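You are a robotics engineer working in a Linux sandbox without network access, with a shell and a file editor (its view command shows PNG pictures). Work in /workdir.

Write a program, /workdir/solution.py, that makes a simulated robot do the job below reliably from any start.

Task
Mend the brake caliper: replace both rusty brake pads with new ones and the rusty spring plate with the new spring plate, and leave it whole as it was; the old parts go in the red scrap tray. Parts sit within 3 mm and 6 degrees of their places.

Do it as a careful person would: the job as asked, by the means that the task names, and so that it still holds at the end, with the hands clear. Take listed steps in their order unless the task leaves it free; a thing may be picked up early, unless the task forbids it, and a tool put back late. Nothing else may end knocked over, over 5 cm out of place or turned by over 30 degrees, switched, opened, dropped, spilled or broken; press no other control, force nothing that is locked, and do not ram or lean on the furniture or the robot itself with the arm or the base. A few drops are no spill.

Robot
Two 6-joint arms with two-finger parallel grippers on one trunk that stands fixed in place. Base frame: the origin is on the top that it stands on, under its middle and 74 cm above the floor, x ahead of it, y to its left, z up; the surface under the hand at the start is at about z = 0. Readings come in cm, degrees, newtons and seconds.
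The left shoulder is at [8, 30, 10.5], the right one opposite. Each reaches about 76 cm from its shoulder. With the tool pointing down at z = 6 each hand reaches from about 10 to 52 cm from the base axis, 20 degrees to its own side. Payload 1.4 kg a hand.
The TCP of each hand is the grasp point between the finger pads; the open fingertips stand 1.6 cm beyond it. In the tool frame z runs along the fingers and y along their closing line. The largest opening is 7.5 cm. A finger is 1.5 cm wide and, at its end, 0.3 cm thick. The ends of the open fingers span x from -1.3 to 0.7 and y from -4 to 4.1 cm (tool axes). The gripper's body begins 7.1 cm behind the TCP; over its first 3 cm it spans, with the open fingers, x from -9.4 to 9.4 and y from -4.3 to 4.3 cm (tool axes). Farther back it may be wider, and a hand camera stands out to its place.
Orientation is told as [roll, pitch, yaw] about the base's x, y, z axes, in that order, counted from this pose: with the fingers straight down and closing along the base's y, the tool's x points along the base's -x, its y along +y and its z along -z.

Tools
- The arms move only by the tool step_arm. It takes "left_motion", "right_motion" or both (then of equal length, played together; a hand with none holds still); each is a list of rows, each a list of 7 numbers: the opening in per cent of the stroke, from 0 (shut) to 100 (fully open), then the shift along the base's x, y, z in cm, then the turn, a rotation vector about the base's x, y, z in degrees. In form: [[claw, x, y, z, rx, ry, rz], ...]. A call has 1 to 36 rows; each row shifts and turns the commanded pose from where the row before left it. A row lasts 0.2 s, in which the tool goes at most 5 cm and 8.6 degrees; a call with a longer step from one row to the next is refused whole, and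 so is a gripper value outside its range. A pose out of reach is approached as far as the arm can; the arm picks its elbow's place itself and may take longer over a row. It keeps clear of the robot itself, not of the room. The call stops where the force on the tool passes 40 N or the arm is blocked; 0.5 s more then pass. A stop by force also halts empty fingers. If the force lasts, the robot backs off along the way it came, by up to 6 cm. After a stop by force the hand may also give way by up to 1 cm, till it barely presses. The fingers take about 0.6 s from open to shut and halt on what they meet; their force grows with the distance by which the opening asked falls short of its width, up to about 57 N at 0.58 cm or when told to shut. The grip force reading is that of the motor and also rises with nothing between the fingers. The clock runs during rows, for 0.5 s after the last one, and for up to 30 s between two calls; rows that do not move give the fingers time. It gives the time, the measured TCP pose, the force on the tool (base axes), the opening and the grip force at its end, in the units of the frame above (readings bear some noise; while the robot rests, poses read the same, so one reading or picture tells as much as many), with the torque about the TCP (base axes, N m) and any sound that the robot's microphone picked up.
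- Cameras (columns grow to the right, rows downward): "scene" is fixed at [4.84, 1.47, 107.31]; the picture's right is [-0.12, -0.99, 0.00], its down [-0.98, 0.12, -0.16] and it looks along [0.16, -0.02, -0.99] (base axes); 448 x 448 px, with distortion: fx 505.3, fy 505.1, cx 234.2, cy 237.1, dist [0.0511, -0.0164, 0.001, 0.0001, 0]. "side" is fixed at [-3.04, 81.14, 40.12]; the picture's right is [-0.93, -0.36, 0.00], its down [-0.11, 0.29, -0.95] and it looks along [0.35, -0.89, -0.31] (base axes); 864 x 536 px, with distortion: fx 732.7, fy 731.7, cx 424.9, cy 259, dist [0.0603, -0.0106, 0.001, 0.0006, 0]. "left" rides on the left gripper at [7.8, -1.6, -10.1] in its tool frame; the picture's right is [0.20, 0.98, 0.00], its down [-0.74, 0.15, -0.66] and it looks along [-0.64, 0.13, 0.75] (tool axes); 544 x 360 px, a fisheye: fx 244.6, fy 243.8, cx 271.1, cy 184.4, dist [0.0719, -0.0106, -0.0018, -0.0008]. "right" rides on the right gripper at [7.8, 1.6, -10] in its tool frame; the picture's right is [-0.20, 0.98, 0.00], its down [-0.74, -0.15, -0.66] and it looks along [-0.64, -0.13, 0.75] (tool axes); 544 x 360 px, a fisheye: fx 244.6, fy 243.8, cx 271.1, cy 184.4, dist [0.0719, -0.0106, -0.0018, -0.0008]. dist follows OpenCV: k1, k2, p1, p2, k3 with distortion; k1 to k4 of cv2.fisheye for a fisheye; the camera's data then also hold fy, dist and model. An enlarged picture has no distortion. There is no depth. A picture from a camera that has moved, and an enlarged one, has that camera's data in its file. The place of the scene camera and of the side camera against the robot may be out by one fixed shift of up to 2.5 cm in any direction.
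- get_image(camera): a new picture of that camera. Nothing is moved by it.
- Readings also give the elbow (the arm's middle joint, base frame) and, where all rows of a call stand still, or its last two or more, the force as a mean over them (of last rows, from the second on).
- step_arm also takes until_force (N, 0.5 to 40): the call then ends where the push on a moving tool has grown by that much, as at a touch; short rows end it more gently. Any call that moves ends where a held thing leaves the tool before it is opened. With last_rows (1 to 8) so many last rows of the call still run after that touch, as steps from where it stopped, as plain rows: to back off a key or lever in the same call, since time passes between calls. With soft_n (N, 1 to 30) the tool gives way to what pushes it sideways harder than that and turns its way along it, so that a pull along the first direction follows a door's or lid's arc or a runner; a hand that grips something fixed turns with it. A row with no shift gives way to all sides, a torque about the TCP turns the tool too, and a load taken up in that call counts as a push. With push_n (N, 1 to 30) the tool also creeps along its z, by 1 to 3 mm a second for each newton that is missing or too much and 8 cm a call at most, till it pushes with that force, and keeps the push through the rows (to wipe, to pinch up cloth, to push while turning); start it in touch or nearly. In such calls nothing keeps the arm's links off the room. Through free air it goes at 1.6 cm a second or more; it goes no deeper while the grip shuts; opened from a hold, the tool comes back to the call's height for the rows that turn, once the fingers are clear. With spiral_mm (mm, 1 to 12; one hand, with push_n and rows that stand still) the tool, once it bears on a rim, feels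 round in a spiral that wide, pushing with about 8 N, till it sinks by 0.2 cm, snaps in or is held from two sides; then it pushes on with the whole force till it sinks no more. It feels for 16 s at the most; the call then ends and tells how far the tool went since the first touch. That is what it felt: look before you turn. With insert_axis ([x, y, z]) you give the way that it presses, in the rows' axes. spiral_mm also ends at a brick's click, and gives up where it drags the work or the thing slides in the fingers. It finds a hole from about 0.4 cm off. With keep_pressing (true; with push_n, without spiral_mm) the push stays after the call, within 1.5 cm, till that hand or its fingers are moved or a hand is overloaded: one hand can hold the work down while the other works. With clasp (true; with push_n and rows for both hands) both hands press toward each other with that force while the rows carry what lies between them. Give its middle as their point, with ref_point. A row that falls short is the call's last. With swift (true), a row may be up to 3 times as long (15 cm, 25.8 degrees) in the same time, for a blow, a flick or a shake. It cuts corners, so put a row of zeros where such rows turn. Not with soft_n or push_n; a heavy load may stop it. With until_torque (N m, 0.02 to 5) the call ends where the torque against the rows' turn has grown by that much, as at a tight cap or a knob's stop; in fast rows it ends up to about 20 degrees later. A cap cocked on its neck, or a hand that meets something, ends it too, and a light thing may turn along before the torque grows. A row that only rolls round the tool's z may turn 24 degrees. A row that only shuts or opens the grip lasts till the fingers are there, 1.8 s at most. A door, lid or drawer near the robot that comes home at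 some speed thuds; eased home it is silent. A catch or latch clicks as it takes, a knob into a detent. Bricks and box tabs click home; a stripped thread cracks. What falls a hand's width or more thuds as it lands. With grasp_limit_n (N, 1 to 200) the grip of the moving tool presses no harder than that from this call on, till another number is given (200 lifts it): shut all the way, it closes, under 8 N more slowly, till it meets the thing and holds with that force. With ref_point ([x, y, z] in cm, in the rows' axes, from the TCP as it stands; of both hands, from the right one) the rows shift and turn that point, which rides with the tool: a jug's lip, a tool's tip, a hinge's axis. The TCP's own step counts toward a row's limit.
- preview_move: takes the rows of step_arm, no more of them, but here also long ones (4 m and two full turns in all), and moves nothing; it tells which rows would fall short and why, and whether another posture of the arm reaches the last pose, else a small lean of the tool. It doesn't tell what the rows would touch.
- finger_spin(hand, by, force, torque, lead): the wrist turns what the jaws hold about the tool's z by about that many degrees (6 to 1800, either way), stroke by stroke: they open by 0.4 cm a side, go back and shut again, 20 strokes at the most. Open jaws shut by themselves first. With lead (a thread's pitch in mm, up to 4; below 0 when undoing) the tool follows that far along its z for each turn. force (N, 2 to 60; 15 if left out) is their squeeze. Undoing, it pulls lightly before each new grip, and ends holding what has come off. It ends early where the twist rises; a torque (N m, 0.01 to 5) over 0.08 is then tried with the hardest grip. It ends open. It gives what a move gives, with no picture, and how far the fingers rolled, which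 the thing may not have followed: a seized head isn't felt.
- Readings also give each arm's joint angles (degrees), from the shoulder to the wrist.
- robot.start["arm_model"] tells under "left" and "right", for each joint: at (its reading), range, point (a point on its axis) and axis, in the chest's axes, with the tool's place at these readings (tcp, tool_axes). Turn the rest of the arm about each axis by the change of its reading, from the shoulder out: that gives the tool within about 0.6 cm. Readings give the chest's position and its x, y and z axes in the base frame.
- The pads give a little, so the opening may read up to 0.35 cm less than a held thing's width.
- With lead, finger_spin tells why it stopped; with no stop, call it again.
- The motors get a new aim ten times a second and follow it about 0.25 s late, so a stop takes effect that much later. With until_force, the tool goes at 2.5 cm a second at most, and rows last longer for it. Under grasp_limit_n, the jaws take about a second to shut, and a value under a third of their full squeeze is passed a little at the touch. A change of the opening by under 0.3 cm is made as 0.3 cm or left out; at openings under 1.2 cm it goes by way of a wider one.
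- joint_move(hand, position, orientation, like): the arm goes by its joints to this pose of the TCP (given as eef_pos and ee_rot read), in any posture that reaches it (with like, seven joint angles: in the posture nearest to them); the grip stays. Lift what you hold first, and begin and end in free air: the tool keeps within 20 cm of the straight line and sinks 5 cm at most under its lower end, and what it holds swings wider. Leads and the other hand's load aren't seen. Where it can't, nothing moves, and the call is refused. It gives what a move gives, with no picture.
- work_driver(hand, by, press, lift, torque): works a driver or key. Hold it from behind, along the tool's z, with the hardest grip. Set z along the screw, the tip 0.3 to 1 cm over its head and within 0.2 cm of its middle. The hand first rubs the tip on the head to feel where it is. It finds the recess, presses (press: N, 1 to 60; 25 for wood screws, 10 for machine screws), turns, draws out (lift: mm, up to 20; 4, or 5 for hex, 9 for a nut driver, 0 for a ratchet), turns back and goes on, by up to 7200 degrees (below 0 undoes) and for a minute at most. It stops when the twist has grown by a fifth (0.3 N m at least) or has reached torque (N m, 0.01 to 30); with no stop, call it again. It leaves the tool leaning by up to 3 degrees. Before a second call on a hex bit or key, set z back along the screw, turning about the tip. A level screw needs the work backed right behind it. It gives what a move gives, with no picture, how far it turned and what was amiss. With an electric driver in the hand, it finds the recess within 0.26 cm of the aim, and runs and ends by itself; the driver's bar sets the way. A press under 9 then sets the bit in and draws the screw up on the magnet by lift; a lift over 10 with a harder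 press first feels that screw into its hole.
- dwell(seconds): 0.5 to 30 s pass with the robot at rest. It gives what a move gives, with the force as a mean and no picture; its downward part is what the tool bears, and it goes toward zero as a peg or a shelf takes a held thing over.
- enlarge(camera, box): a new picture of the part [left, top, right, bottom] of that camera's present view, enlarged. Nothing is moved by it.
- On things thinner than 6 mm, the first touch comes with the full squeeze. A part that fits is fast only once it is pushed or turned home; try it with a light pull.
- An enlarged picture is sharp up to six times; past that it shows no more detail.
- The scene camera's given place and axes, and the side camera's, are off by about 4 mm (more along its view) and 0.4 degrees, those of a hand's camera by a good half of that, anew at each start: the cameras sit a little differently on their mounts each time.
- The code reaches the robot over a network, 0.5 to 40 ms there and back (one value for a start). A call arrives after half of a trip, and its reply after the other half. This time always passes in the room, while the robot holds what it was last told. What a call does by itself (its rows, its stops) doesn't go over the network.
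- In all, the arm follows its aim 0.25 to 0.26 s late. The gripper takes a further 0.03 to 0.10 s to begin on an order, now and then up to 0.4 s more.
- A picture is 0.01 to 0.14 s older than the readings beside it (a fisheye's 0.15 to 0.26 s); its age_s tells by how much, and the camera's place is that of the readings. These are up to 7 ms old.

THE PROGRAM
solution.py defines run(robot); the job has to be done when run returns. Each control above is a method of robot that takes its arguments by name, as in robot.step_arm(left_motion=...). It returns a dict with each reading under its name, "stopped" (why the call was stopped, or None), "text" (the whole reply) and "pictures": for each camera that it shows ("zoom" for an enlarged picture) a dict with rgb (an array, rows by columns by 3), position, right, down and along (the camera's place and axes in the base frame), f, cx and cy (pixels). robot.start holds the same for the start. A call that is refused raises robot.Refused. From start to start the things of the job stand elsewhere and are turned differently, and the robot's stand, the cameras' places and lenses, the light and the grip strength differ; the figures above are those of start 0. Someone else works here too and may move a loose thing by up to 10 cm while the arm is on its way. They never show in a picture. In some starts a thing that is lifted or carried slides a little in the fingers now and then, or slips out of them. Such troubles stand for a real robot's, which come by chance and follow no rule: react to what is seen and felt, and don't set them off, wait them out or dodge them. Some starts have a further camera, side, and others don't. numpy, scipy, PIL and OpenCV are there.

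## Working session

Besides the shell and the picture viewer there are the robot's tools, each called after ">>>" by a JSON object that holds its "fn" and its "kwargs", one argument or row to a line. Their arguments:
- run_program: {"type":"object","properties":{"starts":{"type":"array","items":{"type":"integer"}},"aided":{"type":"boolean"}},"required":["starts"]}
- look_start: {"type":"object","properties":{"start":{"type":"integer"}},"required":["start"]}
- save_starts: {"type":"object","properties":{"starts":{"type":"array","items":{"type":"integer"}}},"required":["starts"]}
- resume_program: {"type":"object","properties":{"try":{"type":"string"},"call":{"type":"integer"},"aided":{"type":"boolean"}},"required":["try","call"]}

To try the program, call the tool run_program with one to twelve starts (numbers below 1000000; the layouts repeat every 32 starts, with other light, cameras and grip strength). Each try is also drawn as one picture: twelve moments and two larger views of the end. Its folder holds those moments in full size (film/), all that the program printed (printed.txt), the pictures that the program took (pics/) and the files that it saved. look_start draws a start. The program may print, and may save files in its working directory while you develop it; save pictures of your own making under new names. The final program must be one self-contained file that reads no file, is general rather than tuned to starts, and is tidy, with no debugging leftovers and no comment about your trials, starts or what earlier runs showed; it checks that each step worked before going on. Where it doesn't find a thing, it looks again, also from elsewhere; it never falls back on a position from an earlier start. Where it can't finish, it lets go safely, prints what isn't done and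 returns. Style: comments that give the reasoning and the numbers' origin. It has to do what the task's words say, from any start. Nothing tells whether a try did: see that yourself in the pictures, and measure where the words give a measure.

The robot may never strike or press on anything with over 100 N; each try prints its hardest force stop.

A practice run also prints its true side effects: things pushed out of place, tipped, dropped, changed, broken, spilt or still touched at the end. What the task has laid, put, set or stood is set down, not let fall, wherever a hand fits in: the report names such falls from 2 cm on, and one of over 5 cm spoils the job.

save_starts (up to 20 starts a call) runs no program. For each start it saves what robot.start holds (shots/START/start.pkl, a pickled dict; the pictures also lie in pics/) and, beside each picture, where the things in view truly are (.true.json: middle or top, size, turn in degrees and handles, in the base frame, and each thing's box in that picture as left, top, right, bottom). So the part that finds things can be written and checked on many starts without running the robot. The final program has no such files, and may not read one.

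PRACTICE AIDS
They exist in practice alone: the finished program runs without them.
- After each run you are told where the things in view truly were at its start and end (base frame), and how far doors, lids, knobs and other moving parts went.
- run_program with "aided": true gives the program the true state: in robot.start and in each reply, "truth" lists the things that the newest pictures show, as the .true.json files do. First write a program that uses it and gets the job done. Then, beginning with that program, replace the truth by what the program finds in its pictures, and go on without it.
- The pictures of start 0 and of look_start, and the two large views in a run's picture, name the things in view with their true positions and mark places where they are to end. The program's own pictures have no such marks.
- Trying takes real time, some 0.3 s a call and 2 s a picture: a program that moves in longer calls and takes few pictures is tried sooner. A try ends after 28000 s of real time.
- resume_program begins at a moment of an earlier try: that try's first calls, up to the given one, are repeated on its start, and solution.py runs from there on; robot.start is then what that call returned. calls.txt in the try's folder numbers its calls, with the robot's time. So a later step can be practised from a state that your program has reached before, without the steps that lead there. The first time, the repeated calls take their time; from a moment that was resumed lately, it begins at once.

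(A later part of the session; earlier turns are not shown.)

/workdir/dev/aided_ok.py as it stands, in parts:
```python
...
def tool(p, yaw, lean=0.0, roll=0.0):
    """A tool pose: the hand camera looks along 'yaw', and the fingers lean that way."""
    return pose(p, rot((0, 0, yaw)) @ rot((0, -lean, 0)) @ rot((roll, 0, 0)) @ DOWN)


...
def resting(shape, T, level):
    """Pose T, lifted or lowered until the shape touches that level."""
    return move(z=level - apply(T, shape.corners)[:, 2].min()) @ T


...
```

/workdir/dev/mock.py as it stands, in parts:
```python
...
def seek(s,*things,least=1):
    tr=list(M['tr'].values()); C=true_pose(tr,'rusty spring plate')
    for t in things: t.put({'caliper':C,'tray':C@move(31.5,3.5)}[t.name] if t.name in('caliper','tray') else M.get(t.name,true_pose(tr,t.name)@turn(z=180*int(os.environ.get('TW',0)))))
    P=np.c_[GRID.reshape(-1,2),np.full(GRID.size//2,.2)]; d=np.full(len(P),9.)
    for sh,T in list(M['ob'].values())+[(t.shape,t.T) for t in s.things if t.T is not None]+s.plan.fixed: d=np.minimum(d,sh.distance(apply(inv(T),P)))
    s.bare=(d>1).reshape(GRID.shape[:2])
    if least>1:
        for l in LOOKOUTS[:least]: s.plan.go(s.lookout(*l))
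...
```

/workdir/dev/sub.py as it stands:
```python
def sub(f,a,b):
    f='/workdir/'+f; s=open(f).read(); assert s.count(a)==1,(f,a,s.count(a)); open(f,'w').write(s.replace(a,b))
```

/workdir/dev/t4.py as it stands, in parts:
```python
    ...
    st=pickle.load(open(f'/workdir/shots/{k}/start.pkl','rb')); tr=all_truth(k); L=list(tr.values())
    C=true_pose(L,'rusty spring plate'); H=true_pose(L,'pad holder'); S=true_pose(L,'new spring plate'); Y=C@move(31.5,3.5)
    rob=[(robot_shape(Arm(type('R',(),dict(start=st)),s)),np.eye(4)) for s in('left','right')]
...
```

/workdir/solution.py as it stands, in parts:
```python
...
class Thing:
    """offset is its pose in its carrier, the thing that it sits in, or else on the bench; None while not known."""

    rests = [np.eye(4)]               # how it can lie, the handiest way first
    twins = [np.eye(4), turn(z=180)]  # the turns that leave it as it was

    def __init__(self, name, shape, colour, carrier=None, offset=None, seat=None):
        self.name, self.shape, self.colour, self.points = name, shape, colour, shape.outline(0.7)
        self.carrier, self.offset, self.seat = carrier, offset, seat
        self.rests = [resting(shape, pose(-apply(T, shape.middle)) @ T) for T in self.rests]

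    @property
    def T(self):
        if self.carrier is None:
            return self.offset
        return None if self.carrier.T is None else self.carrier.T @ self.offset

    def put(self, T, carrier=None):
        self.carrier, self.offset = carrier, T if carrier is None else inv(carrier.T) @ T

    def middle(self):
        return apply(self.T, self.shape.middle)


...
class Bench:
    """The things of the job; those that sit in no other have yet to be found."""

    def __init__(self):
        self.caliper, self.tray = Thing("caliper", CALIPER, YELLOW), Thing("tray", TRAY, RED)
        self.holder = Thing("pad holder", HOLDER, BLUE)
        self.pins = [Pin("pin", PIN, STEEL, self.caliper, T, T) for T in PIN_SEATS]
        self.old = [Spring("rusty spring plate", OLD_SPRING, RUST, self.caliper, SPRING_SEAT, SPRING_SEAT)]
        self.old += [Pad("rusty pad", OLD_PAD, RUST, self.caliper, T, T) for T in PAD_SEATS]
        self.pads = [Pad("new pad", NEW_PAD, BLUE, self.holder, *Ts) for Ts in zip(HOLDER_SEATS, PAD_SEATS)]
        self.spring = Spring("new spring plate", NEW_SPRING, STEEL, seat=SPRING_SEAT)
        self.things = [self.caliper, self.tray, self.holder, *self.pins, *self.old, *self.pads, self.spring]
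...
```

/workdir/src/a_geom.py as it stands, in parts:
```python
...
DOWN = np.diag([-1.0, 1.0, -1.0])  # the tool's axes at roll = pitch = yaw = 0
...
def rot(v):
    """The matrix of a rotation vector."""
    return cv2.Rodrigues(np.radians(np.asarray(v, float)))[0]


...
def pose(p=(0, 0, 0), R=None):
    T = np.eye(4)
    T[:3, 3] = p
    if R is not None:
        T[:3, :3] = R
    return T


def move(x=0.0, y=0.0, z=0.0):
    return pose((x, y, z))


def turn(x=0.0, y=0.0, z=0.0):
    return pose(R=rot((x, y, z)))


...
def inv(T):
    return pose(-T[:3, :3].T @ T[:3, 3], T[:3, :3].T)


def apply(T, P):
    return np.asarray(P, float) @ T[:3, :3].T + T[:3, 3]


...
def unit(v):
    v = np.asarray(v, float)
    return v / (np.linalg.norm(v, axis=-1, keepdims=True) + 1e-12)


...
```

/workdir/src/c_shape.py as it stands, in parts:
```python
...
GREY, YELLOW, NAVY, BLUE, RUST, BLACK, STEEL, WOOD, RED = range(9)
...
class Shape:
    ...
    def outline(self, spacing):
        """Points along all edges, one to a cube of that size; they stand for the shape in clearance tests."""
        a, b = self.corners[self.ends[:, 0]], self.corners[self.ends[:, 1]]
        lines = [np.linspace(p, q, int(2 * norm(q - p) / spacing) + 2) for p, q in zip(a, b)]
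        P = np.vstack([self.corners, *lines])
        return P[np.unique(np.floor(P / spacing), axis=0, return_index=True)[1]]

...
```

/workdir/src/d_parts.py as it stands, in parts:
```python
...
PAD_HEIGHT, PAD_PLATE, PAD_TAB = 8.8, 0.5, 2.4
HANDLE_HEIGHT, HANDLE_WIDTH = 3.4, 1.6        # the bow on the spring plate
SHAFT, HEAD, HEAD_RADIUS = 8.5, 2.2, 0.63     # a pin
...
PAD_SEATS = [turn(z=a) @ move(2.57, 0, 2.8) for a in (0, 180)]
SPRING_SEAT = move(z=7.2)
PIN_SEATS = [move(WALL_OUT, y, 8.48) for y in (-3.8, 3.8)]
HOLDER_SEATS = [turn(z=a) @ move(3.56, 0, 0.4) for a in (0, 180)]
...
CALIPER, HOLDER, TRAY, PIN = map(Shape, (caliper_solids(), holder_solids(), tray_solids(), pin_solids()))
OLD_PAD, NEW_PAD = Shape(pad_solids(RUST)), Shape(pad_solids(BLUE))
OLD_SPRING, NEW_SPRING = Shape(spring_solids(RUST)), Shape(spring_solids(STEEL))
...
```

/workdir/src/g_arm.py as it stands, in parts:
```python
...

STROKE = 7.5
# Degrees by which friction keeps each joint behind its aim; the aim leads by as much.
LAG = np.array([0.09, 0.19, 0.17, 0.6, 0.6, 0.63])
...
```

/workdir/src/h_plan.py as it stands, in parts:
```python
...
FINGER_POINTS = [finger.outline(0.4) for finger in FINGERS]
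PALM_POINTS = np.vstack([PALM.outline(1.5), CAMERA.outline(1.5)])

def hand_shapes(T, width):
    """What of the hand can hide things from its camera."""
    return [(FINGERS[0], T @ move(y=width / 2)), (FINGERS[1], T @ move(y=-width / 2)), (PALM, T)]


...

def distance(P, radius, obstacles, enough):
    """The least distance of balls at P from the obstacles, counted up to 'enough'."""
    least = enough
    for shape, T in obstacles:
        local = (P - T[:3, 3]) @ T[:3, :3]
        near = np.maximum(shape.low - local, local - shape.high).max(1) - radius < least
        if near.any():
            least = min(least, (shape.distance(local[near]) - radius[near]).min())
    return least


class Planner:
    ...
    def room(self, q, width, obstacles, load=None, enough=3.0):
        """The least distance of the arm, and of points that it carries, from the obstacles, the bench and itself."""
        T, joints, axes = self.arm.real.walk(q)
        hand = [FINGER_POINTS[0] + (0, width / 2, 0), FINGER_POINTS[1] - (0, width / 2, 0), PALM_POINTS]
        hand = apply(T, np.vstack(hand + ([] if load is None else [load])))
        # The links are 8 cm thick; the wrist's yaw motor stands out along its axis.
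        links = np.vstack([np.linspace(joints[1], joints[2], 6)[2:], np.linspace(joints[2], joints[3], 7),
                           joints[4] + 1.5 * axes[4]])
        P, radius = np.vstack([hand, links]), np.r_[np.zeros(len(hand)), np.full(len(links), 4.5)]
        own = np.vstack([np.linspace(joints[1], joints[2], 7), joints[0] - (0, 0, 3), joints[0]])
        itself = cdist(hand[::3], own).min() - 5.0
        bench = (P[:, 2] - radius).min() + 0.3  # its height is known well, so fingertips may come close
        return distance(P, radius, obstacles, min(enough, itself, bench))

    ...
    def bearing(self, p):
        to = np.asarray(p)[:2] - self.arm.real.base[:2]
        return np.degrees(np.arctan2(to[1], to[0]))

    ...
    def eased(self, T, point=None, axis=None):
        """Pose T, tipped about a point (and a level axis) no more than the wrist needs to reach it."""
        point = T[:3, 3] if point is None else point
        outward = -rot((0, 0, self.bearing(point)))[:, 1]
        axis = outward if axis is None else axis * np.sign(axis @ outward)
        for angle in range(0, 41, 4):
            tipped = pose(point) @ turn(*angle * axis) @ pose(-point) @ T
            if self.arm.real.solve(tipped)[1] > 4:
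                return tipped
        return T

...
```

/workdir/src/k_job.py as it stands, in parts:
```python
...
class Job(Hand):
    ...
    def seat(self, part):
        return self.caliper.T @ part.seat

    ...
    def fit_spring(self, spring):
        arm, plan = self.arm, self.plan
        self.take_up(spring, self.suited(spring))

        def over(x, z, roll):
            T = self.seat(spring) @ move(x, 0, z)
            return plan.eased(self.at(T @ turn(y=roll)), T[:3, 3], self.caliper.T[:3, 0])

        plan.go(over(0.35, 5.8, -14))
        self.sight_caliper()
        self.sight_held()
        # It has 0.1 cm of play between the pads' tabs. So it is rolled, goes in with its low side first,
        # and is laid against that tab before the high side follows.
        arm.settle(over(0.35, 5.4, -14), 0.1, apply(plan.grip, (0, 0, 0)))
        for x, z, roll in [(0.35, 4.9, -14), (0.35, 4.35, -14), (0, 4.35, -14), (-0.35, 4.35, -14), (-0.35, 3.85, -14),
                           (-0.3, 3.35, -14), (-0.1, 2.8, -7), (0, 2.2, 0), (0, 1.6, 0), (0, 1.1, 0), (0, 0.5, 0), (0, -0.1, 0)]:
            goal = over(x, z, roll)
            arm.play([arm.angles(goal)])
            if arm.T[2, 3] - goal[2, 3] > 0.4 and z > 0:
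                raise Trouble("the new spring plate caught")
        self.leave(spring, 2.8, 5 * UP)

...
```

View /workdir/dev/m.png

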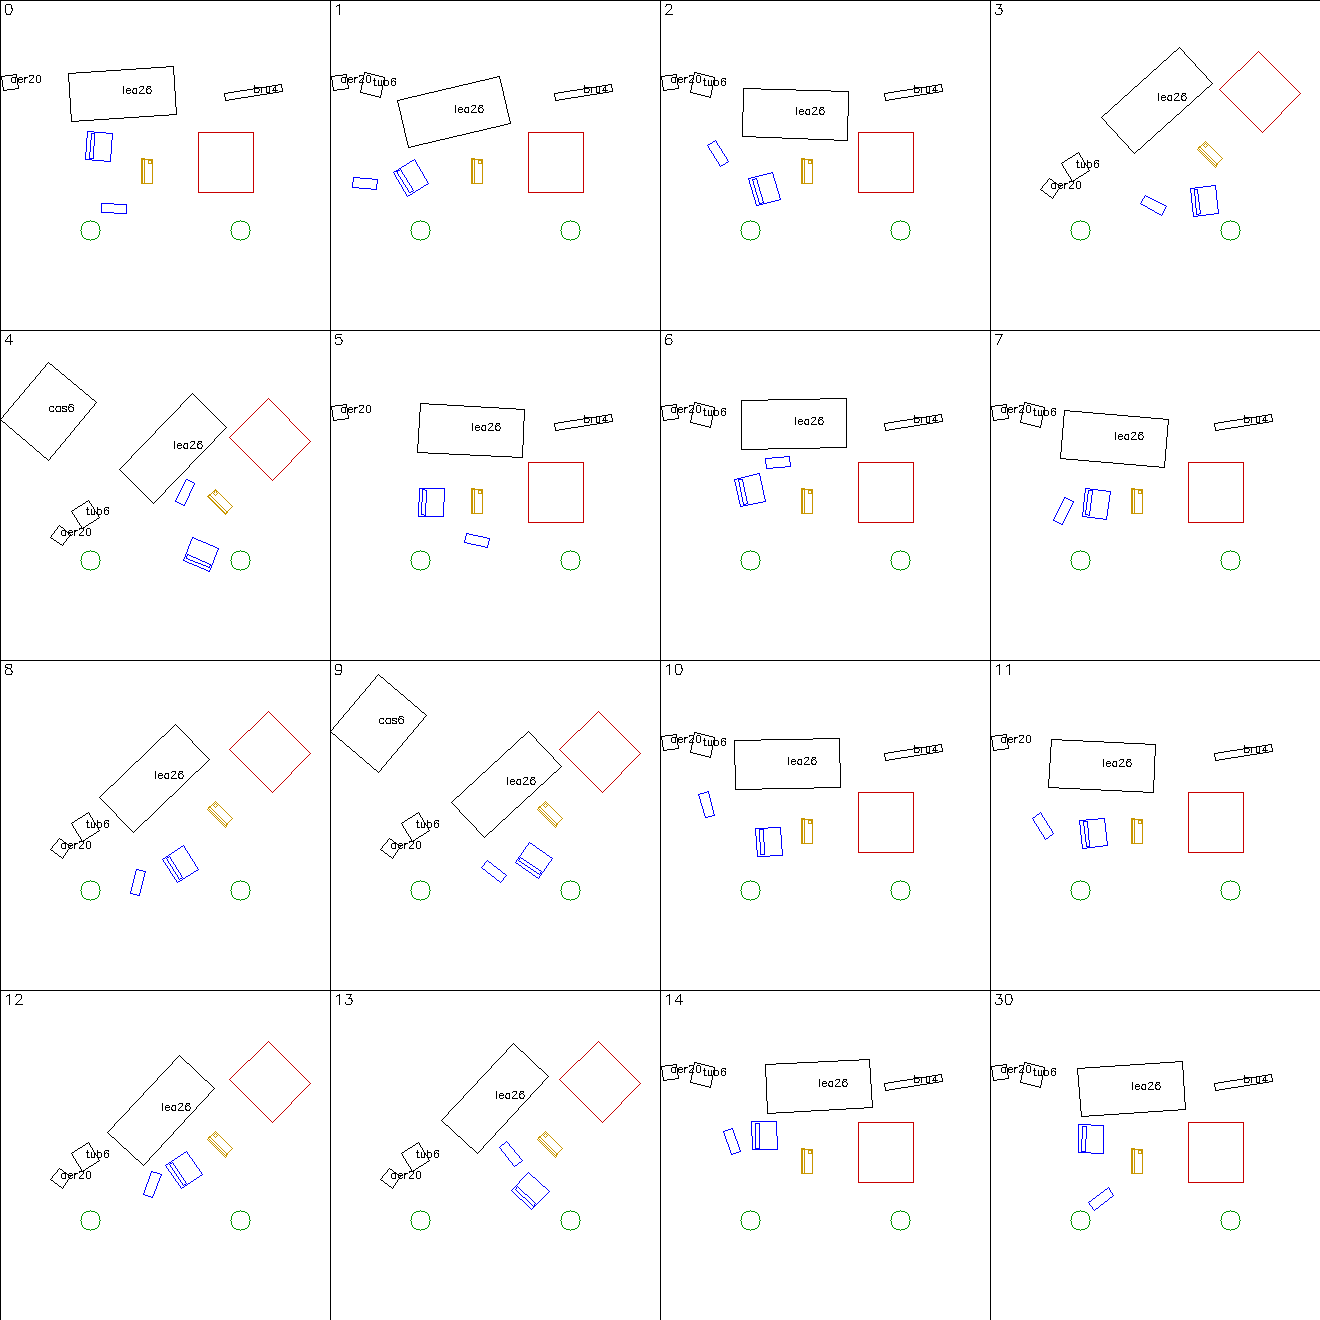

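```bash
cd /workdir && mkdir -p dev/src_026 && cp src/*.py dev/src_026/ && cat dev/sub.py && cat > src/d_things.py <<'E'
# ---------------------------------------------------------------------------
# How the things lie and how they are held
# ---------------------------------------------------------------------------

TIP = 1.6  # the fingertips stand this far beyond the TCP
STROKE = 7.5
UP = np.array([0.0, 0.0, 1.0])
# T is the tool's pose in the thing's frame; flaw ranks the hold among others, the firmest lowest.
Grasp = collections.namedtuple("Grasp", "T thickness opening flaw", defaults=[0.0])


def tool(p, yaw, lean=0.0):
    """A tool pose: the hand camera looks along 'yaw', and the fingers lean that way."""
    return pose(p, rot((0, 0, yaw)) @ rot((0, -lean, 0)) @ DOWN)


def grasps(point, depth, yaws, leans, thickness, opening):
    """Grasps from above, with the fingertips 'depth' beyond a point of the thing."""
    return [Grasp(tool(point, yaw, lean) @ move(z=depth - TIP), thickness, opening) for lean in leans for yaw in yaws]


def pinches(points, axis, thickness, depths, flaw):
    """Grasps from all sides, with the fingers closing along an axis of the thing."""
    across = (turn(z=90), turn(), turn(x=90))[axis]
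    return [Grasp(pose(point) @ across @ grasp.T, thickness, min(thickness + 1.6, STROKE), flaw - 0.3 * depth)
            for point in points for depth in depths
            for grasp in grasps((0, 0, 0), depth, (0, 180), range(0, 360, 15), thickness, None)]


def resting(shape, T, level=0.0):
    """Pose T, lifted or lowered until the shape touches that level."""
    return move(z=level - apply(T, shape.corners)[:, 2].min()) @ T


class Thing:
    """offset is its pose in its carrier, the thing that it sits in, or else on the bench; None while not known."""

    rests = [np.eye(4)]               # how it can lie, the handiest way first
    twins = [np.eye(4), turn(z=180)]  # the turns that leave it as it was

    def __init__(self, name, shape, colour, carrier=None, offset=None, seat=None):
        self.name, self.shape, self.colour, self.points = name, shape, colour, shape.outline(0.7)
        self.carrier, self.offset, self.seat = carrier, offset, seat
        self.rests = [resting(shape, pose(-apply(T, shape.middle)) @ T) for T in self.rests]

    @property
    def T(self):
        if self.carrier is None:
            return self.offset
        return None if self.carrier.T is None else self.carrier.T @ self.offset

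    def put(self, T, carrier=None):
        self.carrier, self.offset = carrier, T if carrier is None else inv(carrier.T) @ T

    def middle(self):
        return apply(self.T, self.shape.middle)


class Part(Thing):
    """A thing that the hand takes.

    weight (N) is from the arm's sag. way_out is its straight way from its seat. 'proper' grasps suit
    the caliper; 'makeshift' ones serve to move it from where no proper one can be had. lays are the
    ways to set it down: a resting pose, and a tip about its y from which it settles into that.
    """

    def lay(self, rest, tip):
        """Its pose as it is let go and as it comes to lie."""
        return resting(self.shape, self.rests[rest] @ turn(y=tip)), self.rests[rest]

    def alike(self, T, to):
        """Of the poses that look like T, the one that is turned most like 'to'."""
        return max((T @ twin for twin in self.twins), key=lambda M: np.trace(to[:3, :3].T @ M[:3, :3]))


class Pad(Part):
    weight, way_out = 2.5, 7.4 * UP
    rests, twins = [np.eye(4), turn(y=-90), turn(y=90)], [np.eye(4)]
    lays = [(0, 0)] + [(rest, tip) for tip in (0, 38, -38, 46, -46) for rest in (1, 2)]
    # On the faces of the tab, down to the height of the ears.
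    proper = grasps((-0.25, 0, 6.6), 0, (90, -90), (20, 25, 15, 30, 10), PAD_PLATE, 2.4)
    # On the tab's faces and edges, on an ear, on plate and lining, across the lining, and across it all.
    makeshift = (pinches([(-0.25, 0, 7.5)], 0, PAD_PLATE, (0.9,), 0)
                 + pinches([(-0.25, 0, 7.2)], 1, PAD_TAB, (0.9, 0.4, 0.15, -0.1), 0)
                 + pinches([(-0.25, y, 5.7) for y in (-3.8, 3.8)], 0, PAD_PLATE, (0.7,), 0.6)
                 + pinches([(-0.75, y, 2.2) for y in (-3.2, 0, 3.2)], 0, 1.5, (0.6,), 0.2)
                 + pinches([(-1.0, 0, 2.2)], 2, 4.4, (0.1,), 0.3)
                 + pinches([(-0.25, y, 3.3) for y in (-3.8, 3.8)], 2, 6.6, (0.6, 0.1), 0.8))


class Spring(Part):
    weight, way_out = 0.4, 2.4 * UP
    rests = [np.eye(4), turn(y=108), turn(x=148.4)]  # upright, on its side, on the handle and a wing's end
    lays = [(rest, tip) for rest in (0, 1) for tip in (0, 15, -15, 30, -30)] + [(2, 0)]
    # On the handle. At a lean near 18 degrees the flared fingers have room between the pads' tabs.
    proper = grasps((0, 0, 1.9), 0, (0, 180), (18, 22, 14), HANDLE_WIDTH, 2.8)
    # On the handle's sides and edges, and on a wing's edges.
    makeshift = (pinches([(0, 0, 2.4)], 1, HANDLE_WIDTH, (0.5, 0), 0) + pinches([(0, 0, 2.4)], 0, 1.8, (0.5, 0), 0.3)
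                 + pinches([(0, 3.7, 0.8)], 0, 1.8, (0.5, 0.2), 0.7))


class Pin(Part):
    weight, way_out = 0.3, np.array([SHAFT, 0, 0])
    rests = [turn(y=-2.8)]  # on the rim of its head and the end of its shaft
    twins = [turn(x=roll) for roll in (0, 25, -25, 50, -50)]
    lays = [(0, tip) for tip in (0, 15, -15, 30, -30)]
    # On the head, with the shaft under the camera; the bench keeps the fingertips from going deeper.
    proper = grasps((1.4, 0, 0), 0.5, (0,), (7, 12), 2 * HEAD_RADIUS, 3.0)
    pulling = grasps((1.4, 0, 0), 0.9, (0,), (10, 15, 20), 2 * HEAD_RADIUS, 3.0)
    makeshift = (pinches([(1.1, 0, 0)], 1, 2 * HEAD_RADIUS, (0.5, 0.25), 0)
                 + pinches([(x, 0, 0) for x in (-1.5, -4, -6.5)], 1, 0.48, (0.2,), 0.3))

    def alike(self, T, to):
        """It is round."""
        y = unit(np.cross(to[:3, 2], T[:3, 0]))
        return pose(T[:3, 3], np.c_[T[:3, 0], y, np.cross(T[:3, 0], y)])


class Bench:
    """The things of the job; those that sit in no other have yet to be found."""

    def __init__(self):
        self.caliper, self.tray = Thing("caliper", CALIPER, YELLOW), Thing("tray", TRAY, RED)
        self.holder = Thing("pad holder", HOLDER, BLUE)
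        self.pins = [Pin("pin", PIN, STEEL, self.caliper, T, T) for T in PIN_SEATS]
        self.old = [Spring("rusty spring plate", OLD_SPRING, RUST, self.caliper, SPRING_SEAT, SPRING_SEAT)]
        self.old += [Pad("rusty pad", OLD_PAD, RUST, self.caliper, T, T) for T in PAD_SEATS]
        self.pads = [Pad("new pad", NEW_PAD, BLUE, self.holder, *Ts) for Ts in zip(HOLDER_SEATS, PAD_SEATS)]
        self.spring = Spring("new spring plate", NEW_SPRING, STEEL, seat=SPRING_SEAT)
        self.things = [self.caliper, self.tray, self.holder, *self.pins, *self.old, *self.pads, self.spring]


E
python3 - <<'E'
exec(open('/workdir/dev/sub.py').read())
sub('src/g_arm.py','STROKE = 7.5\n','')
sub('src/h_plan.py','''def hand_shapes(T, width):''','''def hand_points(width):
    return np.vstack([FINGER_POINTS[0] + (0, width / 2, 0), FINGER_POINTS[1] - (0, width / 2, 0), PALM_POINTS])


def hand_shapes(T, width):''')
sub('src/h_plan.py','''def distance(P, radius, obstacles, enough):
    """The least distance of balls at P from the obstacles, counted up to 'enough'."""
    least = enough
''','''def distance(P, obstacles, enough, radius=0.0):
    """The least distance of balls at P from the obstacles, counted up to 'enough'."""
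    least, radius = enough, np.broadcast_to(radius, len(P))
''')
sub('src/h_plan.py','''        hand = [FINGER_POINTS[0] + (0, width / 2, 0), FINGER_POINTS[1] - (0, width / 2, 0), PALM_POINTS]
        hand = apply(T, np.vstack(hand + ([] if load is None else [load])))
''','''        hand = apply(T, np.vstack([hand_points(width)] + ([] if load is None else [load])))
''')
sub('src/h_plan.py','distance(P, radius, obstacles, min(enough, itself, bench))','distance(P, obstacles, min(enough, itself, bench), radius)')
sub('src/h_plan.py','''        """Pose T, tipped about a point (and a level axis) no more than the wrist needs to reach it."""
        point = T[:3, 3] if point is None else point
        outward = -rot((0, 0, self.bearing(point)))[:, 1]
        axis = outward if axis is None else axis * np.sign(axis @ outward)
        for angle in range(0, 41, 4):
            tipped = pose(point) @ turn(*angle * axis) @ pose(-point) @ T
''','''        """Pose T, tipped about a point no more than the wrist needs to reach it; about a given axis if that serves."""
        point = T[:3, 3] if point is None else point
        outward = -rot((0, 0, self.bearing(point)))[:, 1]
        axes = [outward] if axis is None else [axis * np.sign(axis @ outward), outward]
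        for axis, angle in itertools.product(axes, range(0, 41, 4)):
            tipped = pose(point) @ turn(*angle * axis) @ pose(-point) @ T
''')
E
```

```text
def sub(f,a,b):
    f='/workdir/'+f; s=open(f).read(); assert s.count(a)==1,(f,a,s.count(a)); open(f,'w').write(s.replace(a,b))
```

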